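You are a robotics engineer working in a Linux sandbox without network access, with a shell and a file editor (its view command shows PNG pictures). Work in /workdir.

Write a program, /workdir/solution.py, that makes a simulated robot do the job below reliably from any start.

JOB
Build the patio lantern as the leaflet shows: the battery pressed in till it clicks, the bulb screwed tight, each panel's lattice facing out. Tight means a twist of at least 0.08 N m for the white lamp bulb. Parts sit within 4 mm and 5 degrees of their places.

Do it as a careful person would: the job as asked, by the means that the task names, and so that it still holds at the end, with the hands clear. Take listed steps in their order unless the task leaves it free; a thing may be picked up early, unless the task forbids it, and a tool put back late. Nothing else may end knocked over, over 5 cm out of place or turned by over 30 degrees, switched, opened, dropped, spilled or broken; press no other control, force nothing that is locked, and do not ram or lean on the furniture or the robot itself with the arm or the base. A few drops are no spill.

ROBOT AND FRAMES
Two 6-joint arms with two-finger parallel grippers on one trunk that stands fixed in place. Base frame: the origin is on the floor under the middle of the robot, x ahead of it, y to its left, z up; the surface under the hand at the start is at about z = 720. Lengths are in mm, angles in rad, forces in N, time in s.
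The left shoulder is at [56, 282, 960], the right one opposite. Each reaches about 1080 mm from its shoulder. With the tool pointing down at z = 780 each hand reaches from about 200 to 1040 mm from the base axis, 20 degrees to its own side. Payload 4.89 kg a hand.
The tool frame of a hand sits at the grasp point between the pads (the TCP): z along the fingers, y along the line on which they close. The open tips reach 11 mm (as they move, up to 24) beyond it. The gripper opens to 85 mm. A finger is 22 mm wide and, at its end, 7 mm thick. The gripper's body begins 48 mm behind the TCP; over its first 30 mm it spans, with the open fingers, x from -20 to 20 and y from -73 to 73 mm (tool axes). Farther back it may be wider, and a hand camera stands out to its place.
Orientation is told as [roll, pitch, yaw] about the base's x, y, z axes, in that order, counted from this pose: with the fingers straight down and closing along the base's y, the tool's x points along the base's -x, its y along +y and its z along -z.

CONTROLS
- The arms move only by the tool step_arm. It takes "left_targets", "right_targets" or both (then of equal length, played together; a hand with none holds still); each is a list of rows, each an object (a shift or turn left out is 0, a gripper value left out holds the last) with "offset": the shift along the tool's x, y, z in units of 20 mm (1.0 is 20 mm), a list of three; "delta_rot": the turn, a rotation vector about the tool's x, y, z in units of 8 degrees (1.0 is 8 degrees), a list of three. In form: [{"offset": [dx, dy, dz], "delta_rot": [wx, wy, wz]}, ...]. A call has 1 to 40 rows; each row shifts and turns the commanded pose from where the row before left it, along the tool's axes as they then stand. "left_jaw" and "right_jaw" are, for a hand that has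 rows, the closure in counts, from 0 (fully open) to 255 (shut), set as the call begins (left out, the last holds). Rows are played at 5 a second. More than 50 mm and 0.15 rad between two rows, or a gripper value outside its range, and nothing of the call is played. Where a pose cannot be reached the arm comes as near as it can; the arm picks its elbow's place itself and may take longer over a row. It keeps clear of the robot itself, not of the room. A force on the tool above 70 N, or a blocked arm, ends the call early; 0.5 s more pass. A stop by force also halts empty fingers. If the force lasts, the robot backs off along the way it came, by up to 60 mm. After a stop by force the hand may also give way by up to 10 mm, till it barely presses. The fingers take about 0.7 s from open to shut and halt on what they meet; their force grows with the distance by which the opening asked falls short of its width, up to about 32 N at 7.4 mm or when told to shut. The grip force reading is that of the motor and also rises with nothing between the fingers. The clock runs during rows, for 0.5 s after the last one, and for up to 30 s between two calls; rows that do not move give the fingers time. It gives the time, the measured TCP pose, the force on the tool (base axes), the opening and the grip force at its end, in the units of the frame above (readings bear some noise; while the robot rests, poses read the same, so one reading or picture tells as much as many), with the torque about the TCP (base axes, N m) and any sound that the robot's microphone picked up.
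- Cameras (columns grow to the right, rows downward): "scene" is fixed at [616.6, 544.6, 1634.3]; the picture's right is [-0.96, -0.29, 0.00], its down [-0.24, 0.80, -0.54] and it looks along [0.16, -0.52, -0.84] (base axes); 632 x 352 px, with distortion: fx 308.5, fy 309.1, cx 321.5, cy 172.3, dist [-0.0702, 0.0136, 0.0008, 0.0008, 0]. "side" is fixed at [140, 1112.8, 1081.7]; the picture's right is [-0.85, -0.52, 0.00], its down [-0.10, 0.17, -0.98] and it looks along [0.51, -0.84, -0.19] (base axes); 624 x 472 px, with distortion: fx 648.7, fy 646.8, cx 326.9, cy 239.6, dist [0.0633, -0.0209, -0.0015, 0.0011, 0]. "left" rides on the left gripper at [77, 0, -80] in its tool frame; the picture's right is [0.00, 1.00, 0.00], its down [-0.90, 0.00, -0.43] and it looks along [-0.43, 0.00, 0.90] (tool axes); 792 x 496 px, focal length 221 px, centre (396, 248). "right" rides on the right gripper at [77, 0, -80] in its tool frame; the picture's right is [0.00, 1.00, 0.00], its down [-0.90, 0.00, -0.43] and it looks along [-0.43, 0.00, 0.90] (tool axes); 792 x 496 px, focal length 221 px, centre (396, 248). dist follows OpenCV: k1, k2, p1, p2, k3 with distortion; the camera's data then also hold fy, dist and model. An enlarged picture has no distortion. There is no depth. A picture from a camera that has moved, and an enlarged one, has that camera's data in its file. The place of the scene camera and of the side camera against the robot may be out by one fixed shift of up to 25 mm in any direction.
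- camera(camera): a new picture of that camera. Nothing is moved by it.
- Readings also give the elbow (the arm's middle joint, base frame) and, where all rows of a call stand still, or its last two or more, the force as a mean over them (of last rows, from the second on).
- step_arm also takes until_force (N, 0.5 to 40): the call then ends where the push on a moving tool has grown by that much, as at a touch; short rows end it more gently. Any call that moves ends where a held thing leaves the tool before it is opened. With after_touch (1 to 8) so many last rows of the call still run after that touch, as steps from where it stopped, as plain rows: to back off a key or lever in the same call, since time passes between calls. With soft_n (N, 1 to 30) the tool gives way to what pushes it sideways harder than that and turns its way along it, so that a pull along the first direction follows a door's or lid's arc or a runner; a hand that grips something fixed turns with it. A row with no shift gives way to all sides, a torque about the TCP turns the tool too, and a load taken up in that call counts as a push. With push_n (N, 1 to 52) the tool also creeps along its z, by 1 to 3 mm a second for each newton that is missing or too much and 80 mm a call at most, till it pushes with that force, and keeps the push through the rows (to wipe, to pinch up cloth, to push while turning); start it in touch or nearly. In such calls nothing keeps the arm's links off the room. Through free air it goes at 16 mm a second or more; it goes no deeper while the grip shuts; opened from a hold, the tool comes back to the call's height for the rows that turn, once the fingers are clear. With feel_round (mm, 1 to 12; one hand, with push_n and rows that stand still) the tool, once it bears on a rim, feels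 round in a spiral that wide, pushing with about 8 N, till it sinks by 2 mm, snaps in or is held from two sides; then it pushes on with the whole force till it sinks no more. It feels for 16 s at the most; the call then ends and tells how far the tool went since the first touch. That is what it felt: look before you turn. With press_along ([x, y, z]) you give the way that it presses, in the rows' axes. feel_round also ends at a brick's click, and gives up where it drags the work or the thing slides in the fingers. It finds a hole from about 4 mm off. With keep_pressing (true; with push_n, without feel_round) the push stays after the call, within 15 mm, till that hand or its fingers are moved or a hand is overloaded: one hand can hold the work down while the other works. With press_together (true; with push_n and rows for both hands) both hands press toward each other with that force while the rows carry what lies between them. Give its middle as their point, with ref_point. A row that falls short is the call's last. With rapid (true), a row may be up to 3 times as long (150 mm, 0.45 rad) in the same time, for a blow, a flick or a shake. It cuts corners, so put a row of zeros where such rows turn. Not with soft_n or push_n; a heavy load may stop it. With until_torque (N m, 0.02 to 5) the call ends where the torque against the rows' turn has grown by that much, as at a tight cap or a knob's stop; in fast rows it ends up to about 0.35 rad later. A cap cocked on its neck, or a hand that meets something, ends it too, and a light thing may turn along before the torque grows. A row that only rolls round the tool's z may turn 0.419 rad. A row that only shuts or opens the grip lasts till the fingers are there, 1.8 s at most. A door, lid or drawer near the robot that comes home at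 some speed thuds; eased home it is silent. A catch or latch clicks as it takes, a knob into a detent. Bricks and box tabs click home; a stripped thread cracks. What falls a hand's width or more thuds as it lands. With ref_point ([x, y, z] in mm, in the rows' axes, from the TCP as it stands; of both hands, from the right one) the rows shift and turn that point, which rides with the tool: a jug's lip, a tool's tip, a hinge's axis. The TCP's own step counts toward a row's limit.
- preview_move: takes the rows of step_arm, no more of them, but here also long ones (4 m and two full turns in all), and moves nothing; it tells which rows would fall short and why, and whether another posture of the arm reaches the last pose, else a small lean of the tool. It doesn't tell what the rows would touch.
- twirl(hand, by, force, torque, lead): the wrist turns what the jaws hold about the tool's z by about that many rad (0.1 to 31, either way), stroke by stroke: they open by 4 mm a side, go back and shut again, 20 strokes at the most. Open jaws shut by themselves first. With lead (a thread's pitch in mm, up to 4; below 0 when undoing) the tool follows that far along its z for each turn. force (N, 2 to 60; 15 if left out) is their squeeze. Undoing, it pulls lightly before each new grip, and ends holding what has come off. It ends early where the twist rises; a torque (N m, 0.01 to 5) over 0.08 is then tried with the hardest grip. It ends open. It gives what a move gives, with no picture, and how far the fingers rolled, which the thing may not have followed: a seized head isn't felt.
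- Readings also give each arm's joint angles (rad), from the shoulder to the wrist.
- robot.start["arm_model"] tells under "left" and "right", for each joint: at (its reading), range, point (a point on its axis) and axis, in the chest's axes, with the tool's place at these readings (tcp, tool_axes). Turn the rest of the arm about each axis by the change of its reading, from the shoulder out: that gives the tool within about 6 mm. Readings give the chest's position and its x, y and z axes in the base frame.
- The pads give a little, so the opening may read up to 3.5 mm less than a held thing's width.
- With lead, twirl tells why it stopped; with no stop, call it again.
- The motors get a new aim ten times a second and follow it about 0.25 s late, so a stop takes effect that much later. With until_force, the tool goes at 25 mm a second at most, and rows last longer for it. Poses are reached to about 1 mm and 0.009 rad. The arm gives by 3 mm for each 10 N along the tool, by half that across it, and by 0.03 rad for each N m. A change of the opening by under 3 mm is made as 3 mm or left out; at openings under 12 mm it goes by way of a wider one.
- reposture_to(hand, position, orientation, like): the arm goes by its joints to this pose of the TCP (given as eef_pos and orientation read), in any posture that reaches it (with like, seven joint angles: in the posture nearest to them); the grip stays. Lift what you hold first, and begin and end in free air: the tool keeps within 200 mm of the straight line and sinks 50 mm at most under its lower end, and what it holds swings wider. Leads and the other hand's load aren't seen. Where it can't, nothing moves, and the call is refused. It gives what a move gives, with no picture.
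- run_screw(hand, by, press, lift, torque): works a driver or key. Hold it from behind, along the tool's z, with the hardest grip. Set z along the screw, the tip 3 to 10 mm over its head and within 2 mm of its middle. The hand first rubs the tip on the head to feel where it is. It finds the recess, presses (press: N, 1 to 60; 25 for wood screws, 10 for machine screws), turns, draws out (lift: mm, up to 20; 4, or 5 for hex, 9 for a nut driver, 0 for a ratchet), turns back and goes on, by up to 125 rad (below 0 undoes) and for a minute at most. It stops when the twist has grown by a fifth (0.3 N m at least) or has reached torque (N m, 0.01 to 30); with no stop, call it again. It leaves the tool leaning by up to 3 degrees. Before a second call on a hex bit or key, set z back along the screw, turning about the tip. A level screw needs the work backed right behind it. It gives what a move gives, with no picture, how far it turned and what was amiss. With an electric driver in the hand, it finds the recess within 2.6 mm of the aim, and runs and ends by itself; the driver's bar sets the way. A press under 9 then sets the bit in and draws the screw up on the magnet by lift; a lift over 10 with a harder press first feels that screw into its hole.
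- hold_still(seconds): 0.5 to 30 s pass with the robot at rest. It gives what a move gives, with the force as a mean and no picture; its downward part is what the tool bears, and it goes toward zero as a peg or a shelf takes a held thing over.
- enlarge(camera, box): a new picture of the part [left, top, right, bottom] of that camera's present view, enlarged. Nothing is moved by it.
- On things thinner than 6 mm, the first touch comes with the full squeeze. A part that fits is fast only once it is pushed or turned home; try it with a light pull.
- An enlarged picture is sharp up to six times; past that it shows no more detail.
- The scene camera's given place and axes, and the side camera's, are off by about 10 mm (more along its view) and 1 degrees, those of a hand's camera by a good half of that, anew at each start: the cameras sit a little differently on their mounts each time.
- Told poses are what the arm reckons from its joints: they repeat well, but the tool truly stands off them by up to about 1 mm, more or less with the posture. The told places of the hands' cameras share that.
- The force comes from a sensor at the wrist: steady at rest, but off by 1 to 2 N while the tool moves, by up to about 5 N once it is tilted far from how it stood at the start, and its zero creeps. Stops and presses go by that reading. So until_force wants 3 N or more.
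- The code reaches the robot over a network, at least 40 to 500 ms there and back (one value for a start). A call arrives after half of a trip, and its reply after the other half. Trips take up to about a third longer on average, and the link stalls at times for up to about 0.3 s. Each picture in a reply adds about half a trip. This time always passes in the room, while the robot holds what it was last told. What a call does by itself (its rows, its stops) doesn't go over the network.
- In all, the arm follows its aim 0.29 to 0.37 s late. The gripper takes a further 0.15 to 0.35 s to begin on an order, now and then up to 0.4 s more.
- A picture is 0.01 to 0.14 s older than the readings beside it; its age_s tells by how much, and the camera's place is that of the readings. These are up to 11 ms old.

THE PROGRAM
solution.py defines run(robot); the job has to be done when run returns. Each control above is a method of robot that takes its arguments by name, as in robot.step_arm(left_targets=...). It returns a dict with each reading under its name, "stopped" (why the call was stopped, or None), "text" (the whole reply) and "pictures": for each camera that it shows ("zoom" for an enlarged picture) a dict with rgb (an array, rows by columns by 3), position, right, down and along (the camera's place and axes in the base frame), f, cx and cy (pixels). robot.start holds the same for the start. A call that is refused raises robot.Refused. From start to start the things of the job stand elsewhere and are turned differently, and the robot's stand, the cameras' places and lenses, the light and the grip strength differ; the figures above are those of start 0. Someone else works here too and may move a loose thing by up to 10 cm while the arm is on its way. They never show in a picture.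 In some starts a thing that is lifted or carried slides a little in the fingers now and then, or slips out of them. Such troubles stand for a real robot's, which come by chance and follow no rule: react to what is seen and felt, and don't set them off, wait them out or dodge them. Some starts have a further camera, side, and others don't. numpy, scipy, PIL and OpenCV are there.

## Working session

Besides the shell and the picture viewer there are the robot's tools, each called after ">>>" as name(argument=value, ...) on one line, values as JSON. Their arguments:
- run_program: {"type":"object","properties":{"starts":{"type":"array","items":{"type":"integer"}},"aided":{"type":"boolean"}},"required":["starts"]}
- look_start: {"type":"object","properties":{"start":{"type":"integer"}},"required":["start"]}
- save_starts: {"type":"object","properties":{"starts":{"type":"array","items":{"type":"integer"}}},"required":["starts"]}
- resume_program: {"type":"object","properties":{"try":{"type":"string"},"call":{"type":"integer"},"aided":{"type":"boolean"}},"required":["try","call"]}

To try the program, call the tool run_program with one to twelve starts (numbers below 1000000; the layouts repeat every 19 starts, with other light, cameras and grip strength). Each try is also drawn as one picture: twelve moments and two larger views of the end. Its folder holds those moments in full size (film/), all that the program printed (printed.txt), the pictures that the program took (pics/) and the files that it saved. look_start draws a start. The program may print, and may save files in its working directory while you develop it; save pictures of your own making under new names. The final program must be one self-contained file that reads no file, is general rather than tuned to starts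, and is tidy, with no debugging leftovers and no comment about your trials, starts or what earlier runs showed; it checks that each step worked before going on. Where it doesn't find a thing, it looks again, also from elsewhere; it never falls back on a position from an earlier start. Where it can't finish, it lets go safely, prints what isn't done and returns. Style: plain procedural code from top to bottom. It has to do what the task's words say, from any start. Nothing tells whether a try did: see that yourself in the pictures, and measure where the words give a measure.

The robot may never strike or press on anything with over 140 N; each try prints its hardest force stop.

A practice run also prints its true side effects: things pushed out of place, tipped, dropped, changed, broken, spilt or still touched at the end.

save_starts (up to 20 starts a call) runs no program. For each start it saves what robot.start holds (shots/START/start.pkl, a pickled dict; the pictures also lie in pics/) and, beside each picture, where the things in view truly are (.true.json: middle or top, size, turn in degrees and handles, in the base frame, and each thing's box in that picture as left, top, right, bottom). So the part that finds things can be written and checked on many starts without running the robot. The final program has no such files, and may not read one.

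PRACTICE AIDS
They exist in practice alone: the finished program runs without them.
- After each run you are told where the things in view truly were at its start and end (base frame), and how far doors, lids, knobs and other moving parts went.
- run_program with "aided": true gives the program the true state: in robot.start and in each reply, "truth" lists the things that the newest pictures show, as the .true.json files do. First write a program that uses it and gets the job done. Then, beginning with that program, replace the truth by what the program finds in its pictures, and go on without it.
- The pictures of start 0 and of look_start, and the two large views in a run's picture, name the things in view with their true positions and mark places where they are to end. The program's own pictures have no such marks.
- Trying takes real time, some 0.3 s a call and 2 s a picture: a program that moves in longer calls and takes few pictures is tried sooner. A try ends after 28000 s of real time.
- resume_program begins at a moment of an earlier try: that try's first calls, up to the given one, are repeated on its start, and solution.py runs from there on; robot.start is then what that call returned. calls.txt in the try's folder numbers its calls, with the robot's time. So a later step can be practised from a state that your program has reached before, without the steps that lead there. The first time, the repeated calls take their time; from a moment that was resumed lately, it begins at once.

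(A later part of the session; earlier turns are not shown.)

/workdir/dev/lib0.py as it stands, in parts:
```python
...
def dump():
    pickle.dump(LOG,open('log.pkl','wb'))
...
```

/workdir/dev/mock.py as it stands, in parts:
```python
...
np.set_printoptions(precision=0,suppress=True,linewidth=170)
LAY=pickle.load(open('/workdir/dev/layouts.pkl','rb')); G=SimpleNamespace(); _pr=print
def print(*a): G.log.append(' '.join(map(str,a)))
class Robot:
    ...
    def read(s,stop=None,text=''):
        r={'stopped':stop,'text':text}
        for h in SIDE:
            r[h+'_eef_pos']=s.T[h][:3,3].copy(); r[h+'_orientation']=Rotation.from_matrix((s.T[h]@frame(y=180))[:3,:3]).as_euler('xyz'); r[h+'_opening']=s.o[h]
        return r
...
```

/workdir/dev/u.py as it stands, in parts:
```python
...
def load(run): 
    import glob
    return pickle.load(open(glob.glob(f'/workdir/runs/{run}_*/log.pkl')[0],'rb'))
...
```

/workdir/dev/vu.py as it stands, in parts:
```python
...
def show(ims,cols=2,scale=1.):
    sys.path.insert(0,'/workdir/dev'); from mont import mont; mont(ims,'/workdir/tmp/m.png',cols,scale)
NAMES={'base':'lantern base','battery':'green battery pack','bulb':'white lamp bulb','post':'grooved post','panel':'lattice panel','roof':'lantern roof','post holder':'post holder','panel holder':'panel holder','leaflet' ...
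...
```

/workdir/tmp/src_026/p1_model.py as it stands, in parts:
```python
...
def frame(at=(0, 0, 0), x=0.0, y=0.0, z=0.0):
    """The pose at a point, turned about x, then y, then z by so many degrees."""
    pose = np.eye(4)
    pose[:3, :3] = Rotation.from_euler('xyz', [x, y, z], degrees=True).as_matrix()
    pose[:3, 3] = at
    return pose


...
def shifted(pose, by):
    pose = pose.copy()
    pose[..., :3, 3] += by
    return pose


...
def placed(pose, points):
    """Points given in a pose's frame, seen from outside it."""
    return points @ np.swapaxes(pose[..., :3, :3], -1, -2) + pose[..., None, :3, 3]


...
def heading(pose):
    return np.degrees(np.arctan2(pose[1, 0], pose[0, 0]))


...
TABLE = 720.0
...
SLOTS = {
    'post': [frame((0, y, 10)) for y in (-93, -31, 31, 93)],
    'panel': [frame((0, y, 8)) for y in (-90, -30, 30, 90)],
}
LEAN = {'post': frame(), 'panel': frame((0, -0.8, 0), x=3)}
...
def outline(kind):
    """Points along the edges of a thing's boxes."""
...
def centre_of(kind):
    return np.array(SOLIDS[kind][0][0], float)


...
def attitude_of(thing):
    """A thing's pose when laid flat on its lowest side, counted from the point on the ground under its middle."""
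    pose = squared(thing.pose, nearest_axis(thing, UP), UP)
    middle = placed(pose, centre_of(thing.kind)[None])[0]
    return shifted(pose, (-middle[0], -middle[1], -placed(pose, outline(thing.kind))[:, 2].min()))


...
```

```bash
cd /workdir && ls runs/027_start76 | grep -v '^v0' ; grep -v 'cand\|enlarge' runs/027_start76/trace.txt | awk '/^176 /,/^200 /' | cut -c1-200; echo; grep -v 'cand\|enlarge' runs/027_start75/trace.txt | awk '/^355 /,/^368 /' | cut -c1-200
```

```text
calls.txt
film
film.png
pics
printed.txt
solution.py
trace.txt
176 t=454 r reach_for/go/glide 2  [ 897.6 -330.9  911. ] F [-0.1 -0.1 -0.5] o 44.3  
      fit [177] post holder 0.91 d=[-0.3 -0.9 -0.2] yaw=0.1 tilt=0.0/0
      fit [177] post 0.93 d=[ 0.  -0.8 -0.3] yaw=0.1 tilt=0.1/0
178 t=455 r reach_for/go/glide 2  [ 897.8 -330.7  911.2] F [-0.3 -0.4 -0.6] o 44.3  
179 t=458 r pick_up/take_hold/glide 8 {'until_force': 8} [ 897.5 -330.7  875.8] F [-0.5  0.  -0.3] o 44.3  
180 t=460 r take_hold/close_on/set_jaws 2 {'right_jaw': 255} [ 897.5 -330.7  875.7] F [-0.3  0.  -0.6] o 20.1  
181 t=462 r pick_up/go/glide 7  [ 897.3 -331.1  925.1] F [ 0.5  0.2 -1.1] o 20.1 HELD post d=[ 0.9  0.1 19.2] tilt=0/0 
      fit [182, 183] post 0.98 d=[-0.1  0.  -1.4] yaw=-0.3 tilt=0.7/0
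>>> LOOSE post 21
184 t=463 r stand_back/steer/glide 2 {'until_force': 4} [ 896.7 -333.   925.3] F [ 0.3  0.3 -1. ] o 20.1 HELD post d=[ 1.2 -0.  -1.4] tilt=1/0 
185 t=468 r stand_back/stand_back/glide 28 {'until_force': 4} [ 896.7 -333.9  894.9] F [0.4 0.1 0.1] o 20.1 HELD post d=[ 0.3  0.1 -1.6] tilt=1/0 ["stopped in row 19 (right hand): the force on the too
>>> STOOD BACK True
186 t=469 r pick_up/let_go/set_jaws 2 {'right_jaw': 129} [ 896.7 -333.9  894.9] F [-0.1  0.2 -0.7] o 42.5  
187 t=471 r let_go/go/glide 5  [ 897.  -333.7  939.6] F [ 0.2 -0.3 -0.9] o 42.5  
188 t=472 r take_hold/reach_for/travel 1  [ 896.8 -333.9  951.8] F [ 0.   0.2 -0.7] o 42.5  
189 t=474 r take_hold/reach_for/travel 2 {'right_jaw': 123} [ 897.6 -330.8  950.1] F [-0.4 -0.2  0. ] o 45.3  
190 t=476 r take_hold/reach_for/travel 3 {'until_force': 15} [ 897.7 -330.9  926. ] F [-0.5 -0.1 -0.2] o 45.3  
      fit [191] post holder 0.88 d=[-0.2 -0.7 -0.4] yaw=0.1 tilt=0.0/0
      fit [191] post 0.95 d=[-0.7 -0.6 -0.5] yaw=-0.5 tilt=0.0/0
192 t=477 r reach_for/go/glide 2  [ 897.7 -330.9  910.8] F [-0.1 -0.5  0. ] o 45.3  
193 t=480 r pick_up/take_hold/glide 8 {'until_force': 8} [ 897.3 -331.   875.4] F [0.  0.1 0.1] o 45.3  
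194 t=482 r take_hold/close_on/set_jaws 2 {'right_jaw': 255} [ 897.3 -331.1  875.6] F [0.  0.1 0.4] o 20.1  
195 t=484 r pick_up/go/glide 7  [ 897.7 -331.4  925.5] F [ 0.6 -0.1 -1.4] o 20.1 HELD post d=[ 2.9  0.7 21.2] tilt=1/0 
196 t=486 r insert/carry/travel 5  [ 898.2 -330.8 1081.5] F [-0.3 -0.3 -1.1] o 20.1 HELD post d=[ 3.4  0.6 21.1] tilt=1/0 
197 t=490 r insert/carry/travel 18  [ 827.3   26.3 1072.8] F [ 0.7 -0.4 -0.2] o 20.1 HELD post d=[ 3.1  1.4 21.5] tilt=1/0 
198 t=497 r insert/carry/travel 7 {'until_force': 15} [847.7  38.  928.8] F [ 0.4 -0.5  0.3] o 20.1 HELD post d=[ 3.7  0.9 21.4] tilt=1/0 
199 t=498 r travel/settle/glide 2  [848.7  38.6 929.7] F [ 0.7 -0.2 -0.1] o 20.1 HELD post d=[ 3.7  1.7 21.3] tilt=0/0 
200 t=502 l insert/post_watcher/travel 12  [ 465.8  214.2 1128.7] F [ 0.4 -1.7 -1.6] o 74.1  

355 t=844 l pick_up/take_hold/glide 7 {'until_force': 8} [861.1 249.7 861.7] F [0.6 0.2 1.5] o 28.8  
356 t=846 l take_hold/close_on/set_jaws 2 {'left_jaw': 255} [861.1 249.6 861.7] F [0.9 0.2 1.5] o 4.4  
357 t=848 l pick_up/go/glide 7  [860.1 256.5 912.1] F [-0.3 -0.6  1. ] o 4.4 HELD panel d=[ 1.3 -0.3 20.1] tilt=0/0 
      fit [358, 359] panel 0.81 d=[-1.9  1.  -0.9] yaw=0.3 tilt=0.6/0
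      vote 358 12 0
      vote 359 12 1.0
>>> LOOSE panel 21
360 t=851 l stand_back/steer/glide 1 {'until_force': 4} [861.5 256.1 911.9] F [-0.2  0.   1. ] o 4.4 HELD panel d=[-1.8 -1.  -1.2] tilt=1/0 
361 t=853 l stand_back/stand_back/glide 28 {'until_force': 4} [861.6 255.9 901.5] F [-0.4 -0.1  2. ] o 4.4 HELD panel d=[-1.7 -0.8 -0.6] tilt=0/0 ["stopped in row 8 (left hand): the force on the tool 
362 t=855 l stand_back/go/glide 4  [861.5 256.2 925.7] F [0.2 0.2 1.3] o 4.4 HELD panel d=[-1.8 -1.1 -1.4] tilt=0/0 
>>> STOOD BACK False
363 t=857 l insert/carry/travel 5  [ 860.7  256.8 1082.3] F [ 0.4 -0.2  0.9] o 4.4 HELD panel d=[-1.5 -1.6 -0.8] tilt=0/0 
364 t=865 l insert/carry/travel 34  [ 734.7   54.7 1092. ] F [0.4 0.2 1.6] o 4.4 HELD panel d=[-2.2 -1.1 -1.1] tilt=0/0 
365 t=867 l insert/carry/travel 3 {'until_force': 15} [ 733.8   54.8 1079.5] F [ 0.2 -0.6  1.2] o 4.4 HELD panel d=[-1.9 -1.9 -0.6] tilt=0/0 
366 t=868 l travel/settle/glide 2  [ 735.8   53.5 1079.8] F [-0.1 -0.3  1.1] o 4.4 HELD panel d=[-2.2 -1.3 -0.3] tilt=0/0 
      fit [367, 368] panel 0.98 d=[0.1 0.2 0.6] yaw=-0.5 tilt=0.1/0
      fit [367, 368] base 0.91 d=[1.  0.7 0.4] yaw=0.6 tilt=0.2/0
      vote 367 12 0
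      vote 368 12 1.0
      fit [367, 368] post 0.95 d=[1.3 0.5 0.4] yaw=0.6 tilt=0.4/0
      fit [367, 368] post 0.86 d=[ 1.5  0.8 -0.4] yaw=-1.5 tilt=0.2/0
      fit [367, 368] post 1.00 d=[ 1.5  0.6 -0.4] yaw=0.5 tilt=0.3/0
      fit [367, 368] post 0.93 d=[ 1.6  0.5 -0.8] yaw=-0.9 tilt=0.1/0
      fit [367, 368] panel 0.96 d=[0.9 0.2 0.5] yaw=0.4 tilt=0.2/0
      fit [367, 368] panel 0.97 d=[0.4 1.  0.5] yaw=0.3 tilt=0.2/0
      span 115.4 z 925 amiss []
      fit [369, 370] panel 1.00 d=[0.1 0.1 0.4] yaw=-0.5 tilt=0.1/0
      fit [369, 370] post 0.96 d=[ 1.4  0.8 -0.3] yaw=-1.5 tilt=0.2/0
      fit [369, 370] post 1.00 d=[ 1.6  0.4 -0.8] yaw=-0.5 tilt=0.1/0
      grooves span 115.5 aim [ 0.1 -0.1  0. ] off [ 0.2 -1.2 28.1]
371 t=874 l line_up/steer/glide 7 {'until_force': 5} [ 736.6   52.2 1051.6] F [0.1 0.4 1.9] o 4.4 HELD panel d=[-0.5 -0.4  0.2] tilt=0/0 
      fit [372, 373] panel 0.94 d=[ 0.6 -0.4  0.6] yaw=-0.0 tilt=0.1/0
      fit [372, 373] base 0.93 d=[1.1 0.6 0.4] yaw=0.5 tilt=0.2/0
      vote 372 12 0
      vote 373 12 1.0
      fit [372, 373] post 0.91 d=[1.1 0.3 0.4] yaw=0.7 tilt=0.3/0
      fit [372, 373] post 0.88 d=[ 1.4  0.5 -0.2] yaw=-1.5 tilt=0.3/0
      fit [372, 373] post 0.99 d=[ 1.4  0.4 -0.3] yaw=0.8 tilt=0.3/0
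      fit [372, 373] post 0.95 d=[ 1.7  0.3 -0.8] yaw=-0.5 tilt=0.1/0
      fit [372, 373] panel 0.98 d=[0.9 0.1 0.5] yaw=0.4 tilt=0.3/0
      fit [372, 373] panel 0.93 d=[0.1 0.7 0.6] yaw=0.1 tilt=0.4/0
      span 115.3 z 897 amiss []
      fit [374, 375] panel 0.93 d=[ 0.6 -0.3  0.3] yaw=0.0 tilt=0.1/0
      fit [374, 375] post 0.99 d=[ 1.3  0.5 -0.2] yaw=-1.6 tilt=0.3/0
      fit [374, 375] post 0.95 d=[ 1.7  0.2 -0.8] yaw=-0.2 tilt=0.1/0
      grooves span 115.3 aim [0.3 0.  0. ] off [0.2 0.1 0.1]
376 t=878 l line_up/steer/glide 2 {'until_force': 5} [ 736.6   52.2 1051.6] F [0.2 0.5 1.9] o 4.4 HELD panel d=[-0.4 -0.6  0.3] tilt=0/0 
377 t=881 l insert/run_down_grooves/glide 9 {'until_force': 4} [ 737.2   52.  1033.3] F [-0.3 -0.2  1.5] o 4.4 HELD panel d=[ 0.  -0.6  0. ] tilt=0/0 
378 t=884 l run_down_grooves/steer/glide 12 {'until_force': 8} [736.5  51.7 974.2] F [ 0.  -0.2  1.8] o 4.4 HELD panel d=[-0.1 -1.  -0.1] tilt=0/0 
      fit [379, 380] panel 0.96 d=[ 1.2  0.1 -0. ] yaw=-1.1 tilt=0.5/0
      fit [379, 380] base 0.94 d=[0.8 0.4 0.2] yaw=0.6 tilt=0.2/0
      vote 379 12 0
      vote 380 12 1.0
      fit [379, 380] post 0.91 d=[0.7 0.2 0.2] yaw=0.7 tilt=0.3/0
      fit [379, 380] post 0.95 d=[ 0.7  0.2 -0.4] yaw=-1.3 tilt=0.3/0
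      fit [379, 380] post 1.00 d=[ 1.1  0.4 -0.5] yaw=0.8 tilt=0.3/0
      fit [379, 380] post 0.93 d=[ 1.2  0.1 -1. ] yaw=-0.3 tilt=0.1/0
      fit [379, 380] panel 0.95 d=[ 0.5 -0.   0.3] yaw=0.2 tilt=0.4/0
      fit [379, 380] panel 1.00 d=[-0.2  0.7  0.4] yaw=-0.1 tilt=0.4/0
      span 115.1 z 819 amiss []
381 t=890 l run_down_grooves/steer/glide 15 {'until_force': 8} [736.7  51.4 905.3] F [-0.1  0.3  2.5] o 4.4 HELD panel d=[-1.   0.5  0.1] tilt=1/0 ["stopped in row 15 (left hand): the force on the too
382 t=892 l install/let_go/set_jaws 2 {'left_jaw': 176} [736.7  51.4 905.3] F [0.2 0.6 1.7] o 26.0  
383 t=894 l let_go/go/glide 5  [736.   51.4 950. ] F [-0.5  0.1  1. ] o 26.0  
      fit [384, 385] panel 0.92 d=[ 1.6 -0.1  0.3] yaw=-0.3 tilt=0.2/0
      fit [384, 385] base 0.95 d=[ 0.8  0.2 -0. ] yaw=0.6 tilt=0.2/0
      vote 384 12 0
      vote 385 12 1.0
      fit [384, 385] panel 0.72 d=[ 1.3 -0.6  3.1] yaw=-0.9 tilt=0.2/0
      fit [384, 385] base 0.95 d=[ 0.8  0.2 -0.1] yaw=0.6 tilt=0.2/0
      vote 384 12 0
      vote 385 12 1.0
      fit [384, 385] post 0.97 d=[ 0.7  0.  -0. ] yaw=0.4 tilt=0.3/0
      fit [384, 385] post 0.94 d=[ 0.5 -0.8 -0.7] yaw=0.7 tilt=0.3/0
      fit [384, 385] post 0.99 d=[ 1.2  0.2 -0.7] yaw=0.8 tilt=0.3/0
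      fit [384, 385] post 0.92 d=[ 1.2  0.4 -1.2] yaw=-0.2 tilt=0.1/0
      fit [384, 385] panel 0.94 d=[ 1.4 -0.2 -0.2] yaw=-0.3 tilt=0.2/0
      fit [384, 385] panel 0.99 d=[ 0.5 -0.2  0.1] yaw=0.3 tilt=0.4/0
      fit [384, 385] panel 0.96 d=[-0.1  0.6  0.2] yaw=-0.1 tilt=0.4/0
386 t=904 l take_hold/reach_for/travel 35 {'left_jaw': 170} [871.1 188.6 958.5] F [ 0.5 -0.2  1.3] o 28.8  
387 t=907 l take_hold/reach_for/travel 4 {'until_force': 15} [871.2 188.6 910.9] F [0.3 0.2 1.8] o 28.8  
      fit [388] panel holder 0.97 d=[ 1.8  0.2 -0.6] yaw=-0.1 tilt=0.0/0
      fit [388] panel 1.00 d=[ 1.8  0.6 -0.2] yaw=0.2 tilt=3.4/4
389 t=909 l reach_for/go/glide 2  [871.6 188.2 895.7] F [0.2 0.1 1.7] o 28.8  
390 t=912 l pick_up/take_hold/glide 7 {'until_force': 8} [871.2 190.8 861.2] F [0.4 0.  1.3] o 28.8  
391 t=914 l take_hold/close_on/set_jaws 2 {'left_jaw': 255} [871.2 190.7 861.3] F [0.3 0.2 1.3] o 4.4  
392 t=916 l pick_up/go/glide 7  [869.9 197.7 910.8] F [ 0.4 -0.1  0.9] o 4.4 HELD panel d=[ 2.3  1.6 -0.7] tilt=0/0 
      fit [393, 394] panel 0.84 d=[1.4 0.3 0.6] yaw=0.2 tilt=0.6/0
      vote 393 11 0
      vote 394 11 1.0
395 t=919 l insert/carry/travel 5  [ 869.5  197.6 1066.9] F [0.3 0.1 0.7] o 4.4 HELD panel d=[ 1.9  1.5 -0.6] tilt=0/0 
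396 t=926 l insert/carry/travel 26  [ 710.4  -24.1 1069.1] F [0.7 0.1 1.5] o 4.4 HELD panel d=[ 2.4  1.1 -0.4] tilt=0/0 
397 t=928 l insert/carry/travel 3 {'until_force': 15} [ 710.7  -24.3 1056.7] F [ 1.  -0.4  1.1] o 4.4 HELD panel d=[ 2.7  1.  -0.8] tilt=0/0 
      fit [398, 399] panel 0.90 d=[ 1.4 -0.3  0. ] yaw=-0.1 tilt=0.5/0
      fit [398, 399] base 0.91 d=[1.3 0.1 0.2] yaw=0.5 tilt=0.2/0
      vote 398 11 0
      vote 399 11 1.0
      fit [398, 399] post 0.95 d=[ 1.3 -0.3  0.2] yaw=0.6 tilt=0.2/0
      fit [398, 399] post 0.89 d=[ 1.4 -0.7 -0.4] yaw=0.5 tilt=0.2/0
      fit [398, 399] post 0.97 d=[ 1.3 -0.3 -0.5] yaw=0.8 tilt=0.3/0
      fit [398, 399] post 0.91 d=[ 1.9  0.3 -1. ] yaw=-0.3 tilt=0.1/0
      fit [398, 399] panel 0.91 d=[ 2.  -0.3  0.1] yaw=-0.3 tilt=0.2/0
      fit [398, 399] panel 0.97 d=[ 1.  -0.3  0.3] yaw=0.3 tilt=0.3/0
      fit [398, 399] panel 1.00 d=[0.5 0.5 0.4] yaw=-0.3 tilt=0.4/0
      span 115.8 z 924 amiss []
      fit [400, 401] panel 1.00 d=[ 1.4 -0.6  0. ] yaw=-0.1 tilt=0.4/0
      fit [400, 401] post 0.90 d=[ 2.   0.2 -1. ] yaw=-0.2 tilt=0.1/0
      fit [400, 401] post 0.99 d=[ 1.7 -0.4 -0.4] yaw=1.2 tilt=0.3/0
      grooves span 115.9 aim [ 0.2 -0.6  0. ] off [-2.1  2.4 27. ]
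402 t=933 l line_up/steer/glide 7 {'until_force': 5} [ 710.1  -26.1 1029.7] F [ 0.4 -0.4  2.4] o 4.4 HELD panel d=[ 0.2 -0.7  0. ] tilt=1/0 
      fit [403, 404] panel 0.92 d=[ 1.2  0.3 -0. ] yaw=-0.7 tilt=0.5/1
      fit [403, 404] base 0.93 d=[1.5 0.3 0.1] yaw=0.5 tilt=0.2/0
      vote 403 11 0
      vote 404 11 1.0
      fit [403, 404] post 0.98 d=[ 1.4 -0.1  0.1] yaw=0.7 tilt=0.2/0
      fit [403, 404] post 0.89 d=[ 1.6 -0.5 -0.5] yaw=0.2 tilt=0.1/0
      fit [403, 404] post 0.99 d=[ 1.7 -0.2 -0.5] yaw=1.1 tilt=0.3/0
      fit [403, 404] post 0.94 d=[ 2.3  0.4 -1.1] yaw=-0.3 tilt=0.1/0
      fit [403, 404] panel 0.97 d=[ 1.2 -0.1  0.2] yaw=0.4 tilt=0.3/0
      fit [403, 404] panel 1.00 d=[0.7 0.7 0.3] yaw=-0.4 tilt=0.4/0
      span 115.7 z 896 amiss []
      fit [405, 406] panel 0.96 d=[ 1.1  0.1 -0.1] yaw=-0.7 tilt=0.5/1
      fit [405, 406] post 0.90 d=[ 2.2  0.5 -1.1] yaw=-0.2 tilt=0.1/0
      fit [405, 406] post 1.00 d=[ 1.8 -0.3 -0.5] yaw=1.4 tilt=0.3/0
      grooves span 116.0 aim [ 0.1 -0.5  0. ] off [ 0.6  0.6 -0.1]
407 t=937 l line_up/steer/glide 2 {'until_force': 5} [ 710.   -27.6 1030.3] F [0.2 0.1 1.4] o 4.4 HELD panel d=[ 0.3 -1.2  0.5] tilt=0/0 
408 t=940 l insert/run_down_grooves/glide 9 {'until_force': 4} [ 709.9  -27.2 1011.7] F [0.3 0.4 1.5] o 4.4 HELD panel d=[ 0.8 -0.8 -0.1] tilt=0/0 
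409 t=944 l run_down_grooves/steer/glide 12 {'until_force': 8} [710.7 -25.3 953.2] F [-0.1 -0.3  1.8] o 4.4 HELD panel d=[ 1.1 -1.   0.4] tilt=0/0 
      fit [410, 411] panel 0.97 d=[ 1.1 -1.2  0. ] yaw=-0.6 tilt=0.3/0
      fit [410, 411] base 0.89 d=[ 1.3 -0.2  0.1] yaw=0.5 tilt=0.2/0
      vote 410 11 0
      vote 411 11 1.0
      fit [410, 411] post 0.98 d=[ 1.1 -0.6  0.1] yaw=0.8 tilt=0.2/0
      fit [410, 411] post 0.88 d=[ 1.6 -1.  -0.6] yaw=-0.1 tilt=0.1/0
      fit [410, 411] post 0.97 d=[ 0.9 -0.7 -0.4] yaw=1.3 tilt=0.1/0
      fit [410, 411] post 0.95 d=[ 1.7 -0.3 -1.2] yaw=-1.9 tilt=0.3/1
      fit [410, 411] panel 0.97 d=[ 0.9 -0.6  0.2] yaw=0.3 tilt=0.3/0
      fit [410, 411] panel 0.96 d=[0.4 0.2 0.3] yaw=-0.5 tilt=0.5/0
      span 117.3 z 820 amiss []
412 t=950 l run_down_grooves/steer/glide 15 {'until_force': 8} [710.8 -25.7 883.2] F [0.2 0.1 2.5] o 4.4 HELD panel d=[ 1.1 -0.8  0. ] tilt=0/0 ["stopped in row 15 (left hand): the force on the tool c
413 t=951 l install/let_go/set_jaws 2 {'left_jaw': 176} [710.8 -25.8 883.2] F [0.1 0.2 1.7] o 26.0  
414 t=953 l let_go/go/glide 5  [710.6 -25.5 928.3] F [ 0.3 -0.3  1. ] o 26.0  
      fit [415, 416] panel 0.94 d=[ 2.2 -0.8 -0.2] yaw=-0.2 tilt=0.2/0
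      fit [415, 416] base 0.94 d=[ 1.6 -0.1 -0.1] yaw=0.5 tilt=0.2/0
      vote 415 11 0
      vote 416 11 1.0
      fit [415, 416] panel 0.72 d=[ 2.2 -0.5  2.7] yaw=-0.4 tilt=0.3/0
      fit [415, 416] base 0.94 d=[ 1.6 -0.1 -0.1] yaw=0.6 tilt=0.2/0
      vote 415 11 0
      vote 416 11 1.0
      fit [415, 416] post 0.97 d=[ 1.4 -0.3 -0.2] yaw=0.8 tilt=0.2/0
      fit [415, 416] post 0.98 d=[ 2.  -0.8 -0.8] yaw=-0.2 tilt=0.1/0
      fit [415, 416] post 0.97 d=[ 2.  -0.2 -0.7] yaw=0.9 tilt=0.1/0
      fit [415, 416] post 1.00 d=[ 2.2 -0.6 -1.3] yaw=-0.2 tilt=0.1/0
      fit [415, 416] panel 0.95 d=[ 2.3 -0.8 -0.2] yaw=-0.2 tilt=0.3/0
      fit [415, 416] panel 0.97 d=[ 1.2 -0.5  0. ] yaw=0.4 tilt=0.3/0
      fit [415, 416] panel 0.91 d=[0.7 0.4 0.1] yaw=-0.6 tilt=0.5/0
417 t=957 l take_hand/park/travel 1  [710.2 -25.3 951.6] F [ 0.2 -0.7  0.9] o 26.0  
418 t=962 l take_hand/park/travel 23  [ 469.8  540.9 1077.4] F [ 0.2 -0.2  1.8] o 26.0  
419 t=964 l travel/settle/glide 2  [ 469.9  540.9 1079.6] F [ 0.3 -0.3  1.9] o 26.0  
420 t=972 r take_hold/reach_for/travel 34 {'right_jaw': 111} [ 684.4 -306.9  960.6] F [ 0.3  0.4 -0.6] o 48.0  
421 t=978 r take_hold/reach_for/travel 6 {'until_force': 15} [ 683.6 -307.5  828.3] F [0.5 0.3 0.2] o 48.0  
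      fit [422] roof 1.00 d=[-0.2 -0.8 -0.2] yaw=0.4 tilt=0.0/0
423 t=980 r reach_for/go/glide 2  [ 682.4 -310.4  812.7] F [ 0.5  0.7 -0.5] o 48.0  
424 t=982 r go/settle/glide 2  [ 682.6 -308.2  812.7] F [0.9 0.7 0. ] o 48.0  
      fit [425] roof 0.99 d=[-0.2 -1.1 -0.3] yaw=0.2 tilt=0.0/0
426 t=984 r reach_for/go/glide 2  [ 682.6 -308.3  812.7] F [ 0.9  0.7 -0.2] o 48.0  
427 t=986 r pick_up/take_hold/glide 7 {'until_force': 8} [ 682.7 -308.1  777.6] F [0.2 0.7 0.5] o 48.0  
428 t=988 r take_hold/close_on/set_jaws 2 {'right_jaw': 255} [ 682.7 -308.1  777.8] F [-0.6  0.7  0.1] o 24.0  
429 t=990 r pick_up/go/glide 7  [ 682.8 -308.3  827.6] F [ 0.7  0.3 -2.2] o 24.0 HELD roof d=[ 0.3  1.3 -0.5] tilt=0/0 
      fit [430, 431] roof 0.94 d=[-0.3 -1.4 -0.5] yaw=-0.2 tilt=0.2/0
432 t=994 r insert/carry/travel 5  [ 682.  -308.9  984.2] F [ 0.4  0.8 -2.7] o 24.0 HELD roof d=[0.4 0.9 0.1] tilt=0/0 
433 t=997 r insert/carry/travel 11  [760.5   1.6 993.6] F [ 0.8  0.1 -2.1] o 24.0 HELD roof d=[-0.1  1.1  0.5] tilt=0/0 
434 t=999 r insert/carry/travel 3 {'until_force': 15} [761.1   1.3 981.8] F [ 0.4  0.1 -2.3] o 24.0 HELD roof d=[ 0.8  0.7 -0.3] tilt=0/0 
435 t=1000 r travel/settle/glide 2  [762.    1.4 980.2] F [ 0.6  0.3 -1.5] o 24.0 HELD roof d=[0.8 0.6 0.1] tilt=0/0 
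436 t=1004 l insert/post_watcher/travel 14  [ 822.7  334.8 1128.6] F [-0.5  0.   2.9] o 26.0  
      fit [437, 438] roof 0.94 d=[ 0.3 -0.7 -0.4] yaw=-0.1 tilt=0.6/0
      fit [437, 438] base 0.98 d=[ 1.1 -0.6  0.1] yaw=0.7 tilt=0.2/0
439 t=1008 r line_up/steer/glide 7 {'until_force': 5} [762.1   0.5 954.5] F [-0.1  0.5 -1.7] o 24.0 HELD roof d=[-0.   0.5  0.1] tilt=0/0 
      fit [440, 441] roof 0.91 d=[ 0.3 -0.1  0.1] yaw=0.5 tilt=0.4/0
      fit [440, 441] base 0.98 d=[ 0.5 -0.8  0.1] yaw=0.6 tilt=0.2/0
442 t=1011 r line_up/steer/glide 2 {'until_force': 5} [761.7  -0.5 953.7] F [ 0.6  0.5 -2.3] o 24.0 HELD roof d=[ 0.1  0.3 -0.7] tilt=0/0 
443 t=1014 r insert/lower_in/glide 9 {'until_force': 4} [762.   -0.1 937.3] F [ 0.8  0.3 -1.6] o 24.0 HELD roof d=[ 0.1  0.9 -0.1] tilt=0/0 
444 t=1016 r install/let_go/set_jaws 2 {'right_jaw': 117} [762.   -0.1 937.3] F [ 0.9  0.  -0.6] o 46.4  
445 t=1018 r let_go/go/glide 5  [761.8  -0.2 982. ] F [ 0.9  0.4 -0.8] o 46.4  
      fit [446, 447] roof 0.92 d=[ 0.3 -0.8 -0.4] yaw=-0.1 tilt=0.1/0
      fit [446, 447] base 0.97 d=[ 0.3 -0.7  0.2] yaw=0.7 tilt=0.2/0
      fit [446, 447] roof 0.90 d=[ 0.2 -1.1  0.2] yaw=-0.1 tilt=0.3/0
      fit [446, 447] base 0.98 d=[ 0.2 -1.6  0.1] yaw=0.7 tilt=0.2/0
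448 t=1021 r get_clear 2  [ 761.6   -0.2 1018. ] F [ 0.6  0.1 -0.6] o 46.4  
449 t=1024 l park/travel 14  [ 470.1  539.9 1079.8] F [0.6 0.1 1.5] o 26.0  
450 t=1030 r park/travel 23  [ 468.5 -539.6 1080.2] F [ 0.1  0.8 -1. ] o 46.4  
451 t=1031 r travel/settle/glide 2  [ 469.3 -539.7 1080.1] F [-0.1  0.4 -0.3] o 46.4  
>>> The lantern is built.
```

View /workdir/runs/027_start85/film.png

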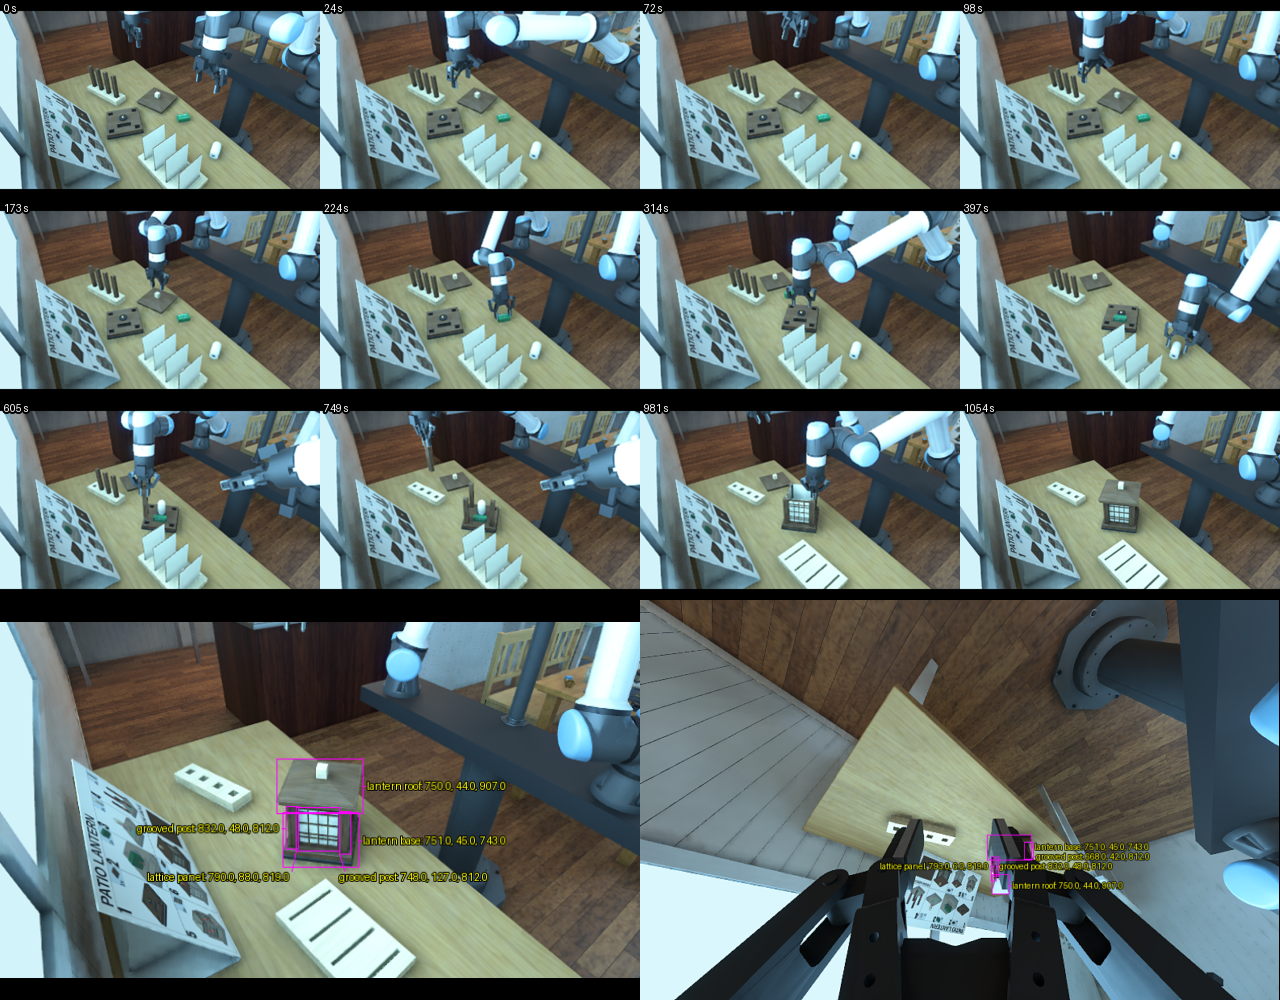

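```bash
cd /workdir && grep -h 'twirl\|screw_bulb' runs/027_start7[45]/trace.txt | cut -c1-420; grep -ho "heard[^']*" runs/02[357]_start*/trace.txt | sort | uniq -c; ls runs/027_start85/film | head -20
```

```text
158 t=387 l install/screw_bulb 10 {'push_n': 6, 'until_torque': 0.15} [759.7  36.2 819.9] F [ 0.  -2.1  3.6] o 35.3 HELD bulb d=[-0.   0.3  0.8] tilt=0/1 
159 t=466 l install/screw_bulb 0 {'hand': 'left', 'by': 25, 'lead': 1.75, 'torque': 0.15} [759.1  36.6 815.8] F [0.  0.4 0.9] o 52.9  ['fingers rolled: 16.616', 'strokes: 8', 'stopped: the twist at the wrist rose to the torque asked for']
166 t=417 r install/screw_bulb 10 {'push_n': 6, 'until_torque': 0.15} [767.9 -10.8 820. ] F [ 1.  -2.4  5.3] o 35.2 HELD bulb d=[-0.5  0.5  0.9] tilt=0/1 
167 t=492 r install/screw_bulb 0 {'hand': 'right', 'by': 25, 'lead': 1.75, 'torque': 0.15} [767.  -11.  817.1] F [-0.2  0.5 -0.4] o 52.4  ['fingers rolled: 16.493', 'strokes: 8', 'stopped: the twist at the wrist rose to the torque asked for']
     35 heard: snap
     10 heard: thud
00_0s.png
01_24s.png
02_72s.png
03_98s.png
04_173s.png
05_224s.png
06_314s.png
07_397s.png
08_605s.png
09_749s.png
10_981s.png
11_1054s.png
```

```bash
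cd /workdir && sed -n 121,160p dev/mock.py | cut -c1-220; cat > tmp/l.py <<'E'
import pickle
exec(open('/workdir/src/p1_model.py').read())
np.set_printoptions(precision=0,suppress=True,linewidth=170)
L=pickle.load(open('dev/layouts.pkl','rb'))
for k in sorted(L):
    E,th=L[k]; E=E[np.argsort(np.arctan2(E[:,1],E[:,0]))]
    C=np.array([np.linalg.solve(np.array([a[:2],b[:2]]),-np.array([a[2],b[2]])) for a,b in zip(E,np.roll(E,1,0))])
    s=f"{k:2d} T x{C[:,0].min():.0f}..{C[:,0].max():.0f} y{C[:,1].min():.0f}..{C[:,1].max():.0f} "
    for kind,P in th[:7]:
        m=placed(P,centre_of(kind)[None])[0]; s+=f"|{kind[:5]} {m[0]:.0f},{m[1]:.0f},{heading(P):.0f} "
    print(s)
E
python3 tmp/l.py
```

```text
    t0=time.process_time()
    try: run(R)
    except Exception: G.log.append('CRASH '+traceback.format_exc()[-700:])
    out=[]; 
    for l in G.log:
        l=l.replace('Setback: ','')
        if out and out[-1][0]==l: out[-1][1]+=1
        else: out.append([l,1])
    ok='built' in G.log[-1]
    if not ok or VERB: _pr(scen,seed,'L',G.layout,f'{R.t:.0f}s cpu {time.process_time()-t0:.0f} picks {len(G.picks)}',' '.join(l+(f' x{n}' if n>1 else '') for l,n in out)[:900],flush=True)
    return ok
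if __name__=='__main__':
    VERB='-v' in sys.argv; r=[one(sys.argv[1],s) for s in eval(sys.argv[2])]; _pr(sys.argv[1],sum(r),'of',len(r))
 0 T x558..1263 y-581..679 |base 860,40,-154 |leafl 1110,38,-1 |panel 897,348,-20 |post  911,-237,172 |roof 689,-294,5 |batte 652,398,61 |bulb 626,45,124 
 1 T x558..1263 y-629..628 |base 711,25,26 |leafl 1102,93,3 |panel 911,223,0 |post  896,-197,5 |roof 709,-350,16 |batte 661,283,-152 |bulb 765,481,-68 
 2 T x558..1263 y-632..631 |base 771,17,-91 |leafl 1108,64,-4 |panel 877,283,-21 |post  939,-260,7 |roof 744,-310,31 |batte 627,-42,-123 |bulb 930,37,76 
 3 T x507..1212 y-578..679 |base 755,47,85 |leafl 1066,2,-2 |panel 873,348,-3 |post  872,-250,-172 |roof 676,-251,68 |batte 702,484,-21 |bulb 739,395,-48 
 4 T x507..1188 y-680..580 |base 739,-58,-49 |leafl 1025,-182,8 |panel 728,274,-22 |post  844,-317,174 |roof 666,-388,62 |batte 557,279,-29 |bulb 683,105,-105 
 5 T x510..1209 y-731..532 |base 679,-66,-81 |leafl 1072,-100,0 |panel 731,216,23 |post  911,-344,11 |roof 715,-456,81 |batte 934,194,36 |bulb 886,-130,-131 
 6 T x504..1215 y-575..688 |base 735,75,-171 |leafl 1064,117,-3 |panel 828,353,11 |post  877,-166,23 |roof 681,-214,86 |batte 633,481,44 |bulb 583,247,-163 
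 7 T x510..1206 y-575..679 |base 799,31,75 |leafl 1000,38,-2 |panel 751,306,15 |post  795,-222,1 |roof 637,-300,77 |batte 581,301,-33 |bulb 583,420,-117 
 8 T x510..1209 y-677..580 |base 833,-61,80 |leafl 1047,16,-3 |panel 794,218,-7 |post  826,-304,20 |roof 638,-329,77 |batte 614,244,144 |bulb 632,133,-124 
 9 T x561..1263 y-629..628 |base 918,-27,161 |leafl 1125,14,-1 |panel 877,299,8 |post  909,-301,21 |roof 688,-90,23 |batte 660,106,-19 |bulb 673,331,-60 
10 T x513..1206 y-677..577 |base 843,-36,56 |leafl 1067,-49,-0 |panel 822,227,-5 |post  894,-322,23 |roof 692,-288,6 |batte 627,81,124 |bulb 630,-26,83 
11 T x411..1113 y-575..682 |base 744,40,169 |leafl 947,90,-1 |panel 711,294,-14 |post  747,-255,17 |roof 571,-267,87 |batte 548,426,4 |bulb 456,313,-133 
12 T x465..1167 y-677..580 |base 749,-47,-83 |leafl 989,-48,7 |panel 777,212,11 |post  793,-335,158 |roof 605,-252,9 |batte 609,116,-67 |bulb 566,285,39 
13 T x561..1257 y-680..577 |base 829,-26,-118 |leafl 1119,-109,-2 |panel 872,269,-12 |post  930,-283,152 |roof 725,-271,83 |batte 674,292,100 |bulb 647,117,46 
14 T x411..1119 y-578..685 |base 697,22,-13 |leafl 958,15,1 |panel 739,306,-19 |post  768,-253,-21 |roof 559,-252,35 |batte 544,303,87 |bulb 528,417,101 
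15 T x510..1209 y-725..532 |base 773,-75,-172 |leafl 1059,-88,-0 |panel 850,176,-29 |post  854,-369,-177 |roof 632,-317,-2 |batte 575,217,93 |bulb 637,-104,172 
16 T x564..1254 y-728..526 |base 804,-85,-87 |leafl 1116,-69,-1 |panel 851,194,19 |post  937,-338,161 |roof 738,-356,3 |batte 701,144,107 |bulb 602,15,-24 
17 T x558..1260 y-632..628 |base 845,-20,-6 |leafl 1115,-34,3 |panel 856,309,-15 |post  924,-274,-160 |roof 704,-336,24 |batte 623,161,1 |bulb 631,57,-49 
18 T x558..1263 y-632..634 |base 790,2,-155 |leafl 1045,83,4 |panel 849,285,12 |post  893,-310,-153 |roof 684,-310,72 |batte 618,231,156 |bulb 621,18,33 
```

```bash
cd /workdir && cat > dev/gen.py <<'E'
# random layouts like the practice ones, a little wider
import pickle
exec(open('/workdir/src/p1_model.py').read())
L=pickle.load(open('/workdir/dev/layouts.pkl','rb'))
def T(k,P): return SimpleNamespace(kind=k,pose=P)
def flat(k,P):
    p=placed(P,outline(k)); return p
def gap(a,b):
    pa,pb=flat(*a),flat(*b); ha,hb=[cv2.convexHull(np.float32(p[:,:2])) for p in (pa,pb)]
    return min(min(-cv2.pointPolygonTest(hb,tuple(map(float,q[:2])),True) for q in pa),min(-cv2.pointPolygonTest(ha,tuple(map(float,q[:2])),True) for q in pb))
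g={}
for k in L:
    th=L[k][1][:7]
    for i in range(7):
        for j in range(i): g.setdefault((th[j][0],th[i][0]),[]).append(gap(th[i],th[j]))
print({f'{a[:5]}-{b[:5]}':round(min(v)) for (a,b),v in g.items() if min(v)<90})
A={k:P for k,P in L[0][1][:7]}
lying={k:attitude_of(T(k,A[k])) for k in ('battery','bulb')}
out={}; rng=np.random.default_rng(1); U=rng.uniform
while len(out)<400:
    x0=rng.choice([410,460,510,560],p=[.1,.1,.4,.4]); y0=rng.choice([-100,-50,0,50]); th=[]
    at=lambda u,v: (x0+U(*u),y0+U(*v),TABLE)
    mk={'base':lambda: frame(at((145,365),(-40,40)),z=U(0,360)),
        'leaflet':lambda: (lambda P: frame(at((485,570),(-135,95)),z=U(-8,8))@frame(y=30)@frame((0,0,0)))(0),
        'panel holder':lambda: frame(at((210,365),(215,325)),z=U(-30,30)+180*rng.integers(2)),
        'post holder':lambda: frame(at((270,410),(-320,-190)),z=U(-30,30)),
        'roof':lambda: frame(at((115,215),(-370,-80)),z=U(0,90)),
        'battery':lambda: frame(at((45,440),(-90,490)) if rng.random()<.3 else at((45,200),(-90,490)),z=U(0,360))@lying['battery'],
        'bulb':lambda: frame(at((45,440),(-90,490)) if rng.random()<.3 else at((45,200),(-90,490)),z=U(0,360))@lying['bulb']}
    for k,f in mk.items():
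        for _ in range(30):
            P=f()
            if k=='leaflet': P=shifted(P,-76.5*P[:3,0]*(1,1,0)/norm(P[:2,0]))
            if flat(k,P)[:,0].min()>x0+10 and all(gap((k,P),o)>22 for o in th): th.append((k,P)); break
        else: break
    if len(th)<7: continue
    for kind,hold in (('post',th[3][1]),('panel',th[2][1])):
        th+=[(kind,hold@s@LEAN[kind]@frame(z=0)) for s in SLOTS[kind]]
    E=np.array([[-1,0,x0],[1,0,-x0-700],[0,1,-y0-630],[0,-1,y0-630]],float)
    out[len(out)]=(E,th)
pickle.dump(out,open('/workdir/dev/random.pkl','wb'))
print([k for k,_ in L[0][1]])
for k in (0,1,2,3): print([round(float(inv(L[k][1][2][1]@s@LEAN['panel'])[1]@P[:,1]),2) for s,(_,P) in zip(SLOTS['panel'],L[k][1][11:])])
E
python3 dev/gen.py; sed -i "s#LAY=pickle.load(open('/workdir/dev/layouts.pkl','rb'))#import os; LAY=pickle.load(open('/workdir/dev/'+os.environ.get('LAY','layouts')+'.pkl','rb'))#" dev/mock.py
```

```text
{'base-leafl': 24, 'base-panel': 22, 'leafl-panel': 20, 'base-post ': 33, 'leafl-post ': 20, 'base-roof': 19, 'post -roof': 24, 'base-batte': 31, 'leafl-batte': 86, 'panel-batte': 63, 'roof-batte': 76, 'base-bulb': 29, 'leafl-bulb': 57, 'panel-bulb': 31, 'post -bulb': 49, 'batte-bulb': 38}
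['base', 'leaflet', 'panel holder', 'post holder', 'roof', 'battery', 'bulb', 'post', 'post', 'post', 'post', 'panel', 'panel', 'panel', 'panel']
[1.0, 1.0, 1.0, 1.0]
[1.0, 1.0, 1.0, 1.0]
[1.0, 1.0, 1.0, 1.0]
[1.0, 1.0, 1.0, 1.0]
```

```bash
cd /workdir && export LAY=random OMP_NUM_THREADS=1; (timeout 570 python3 dev/mock.py none 'range(0,70)' > tmp/m1.txt 2>&1 & timeout 570 python3 dev/mock.py none 'range(70,140)' > tmp/m2.txt 2>&1; wait); cut -c1-330 tmp/m1.txt | head -20; cut -c1-330 tmp/m2.txt | head -20
```

```text
none 70 of 70
none 86 L 86 253s cpu 78 picks 0 there is no place for the base from which the lantern can be built. x12 Not fitted: battery, bulb, post, post, post, post, panel, panel, panel, panel, roof.
none 100 L 100 229s cpu 140 picks 0 there is no place for the base from which the lantern can be built. x12 Not fitted: battery, bulb, post, post, post, post, panel, panel, panel, panel, roof.
none 102 L 102 648s cpu 5 picks 15 no hand can take the bulb to its seat. x12 Not fitted: bulb, post, post, post, post, panel, panel, panel, panel, roof.
none 137 L 137 231s cpu 45 picks 0 there is no place for the base from which the lantern can be built. x12 Not fitted: battery, bulb, post, post, post, post, panel, panel, panel, panel, roof.
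none 66 of 70
```

```bash
cd /workdir && cat > dev/lay.py <<'E'
import sys,pickle
exec(open('/workdir/src/p1_model.py').read())
L=pickle.load(open('/workdir/dev/random.pkl','rb')); ims=[]
for k in map(int,sys.argv[1:]):
    im=np.full((330,480,3),255,np.uint8); px=lambda p: np.int32(np.c_[(720-p[:,1])/3,(1300-p[:,0])/3])
    E,th=L[k]; x0,y0=E[0,2],E[3,2]+630
    cv2.polylines(im,[px(np.array([[x0,y0-630],[x0,y0+630],[x0+700,y0+630],[x0+700,y0-630]]))],True,(0,0,0))
    for kind,P in th:
        p=placed(P,outline(kind)); cv2.polylines(im,[cv2.convexHull(px(p))],True,(200,0,0) if kind=='base' else (0,0,200))
        if kind not in SLOTS: m=p.mean(0); cv2.putText(im,f'{kind[:5]} {m[0]:.0f},{m[1]:.0f}',tuple(px(m[None])[0]-(25,0)),0,.35,(0,0,0))
    cv2.putText(im,f'{k} base yaw {heading(th[0][1]):.0f}',(5,325),0,.5,(0,0,0)); ims.append(im)
ims+=[ims[0]*0]*(len(ims)%2)
cv2.imwrite('/workdir/tmp/m.png',np.vstack([np.hstack(ims[i:i+2]) for i in range(0,len(ims),2)])[...,::-1])
E
python3 dev/lay.py 86 100 102 137
```

```text
(no output)
```

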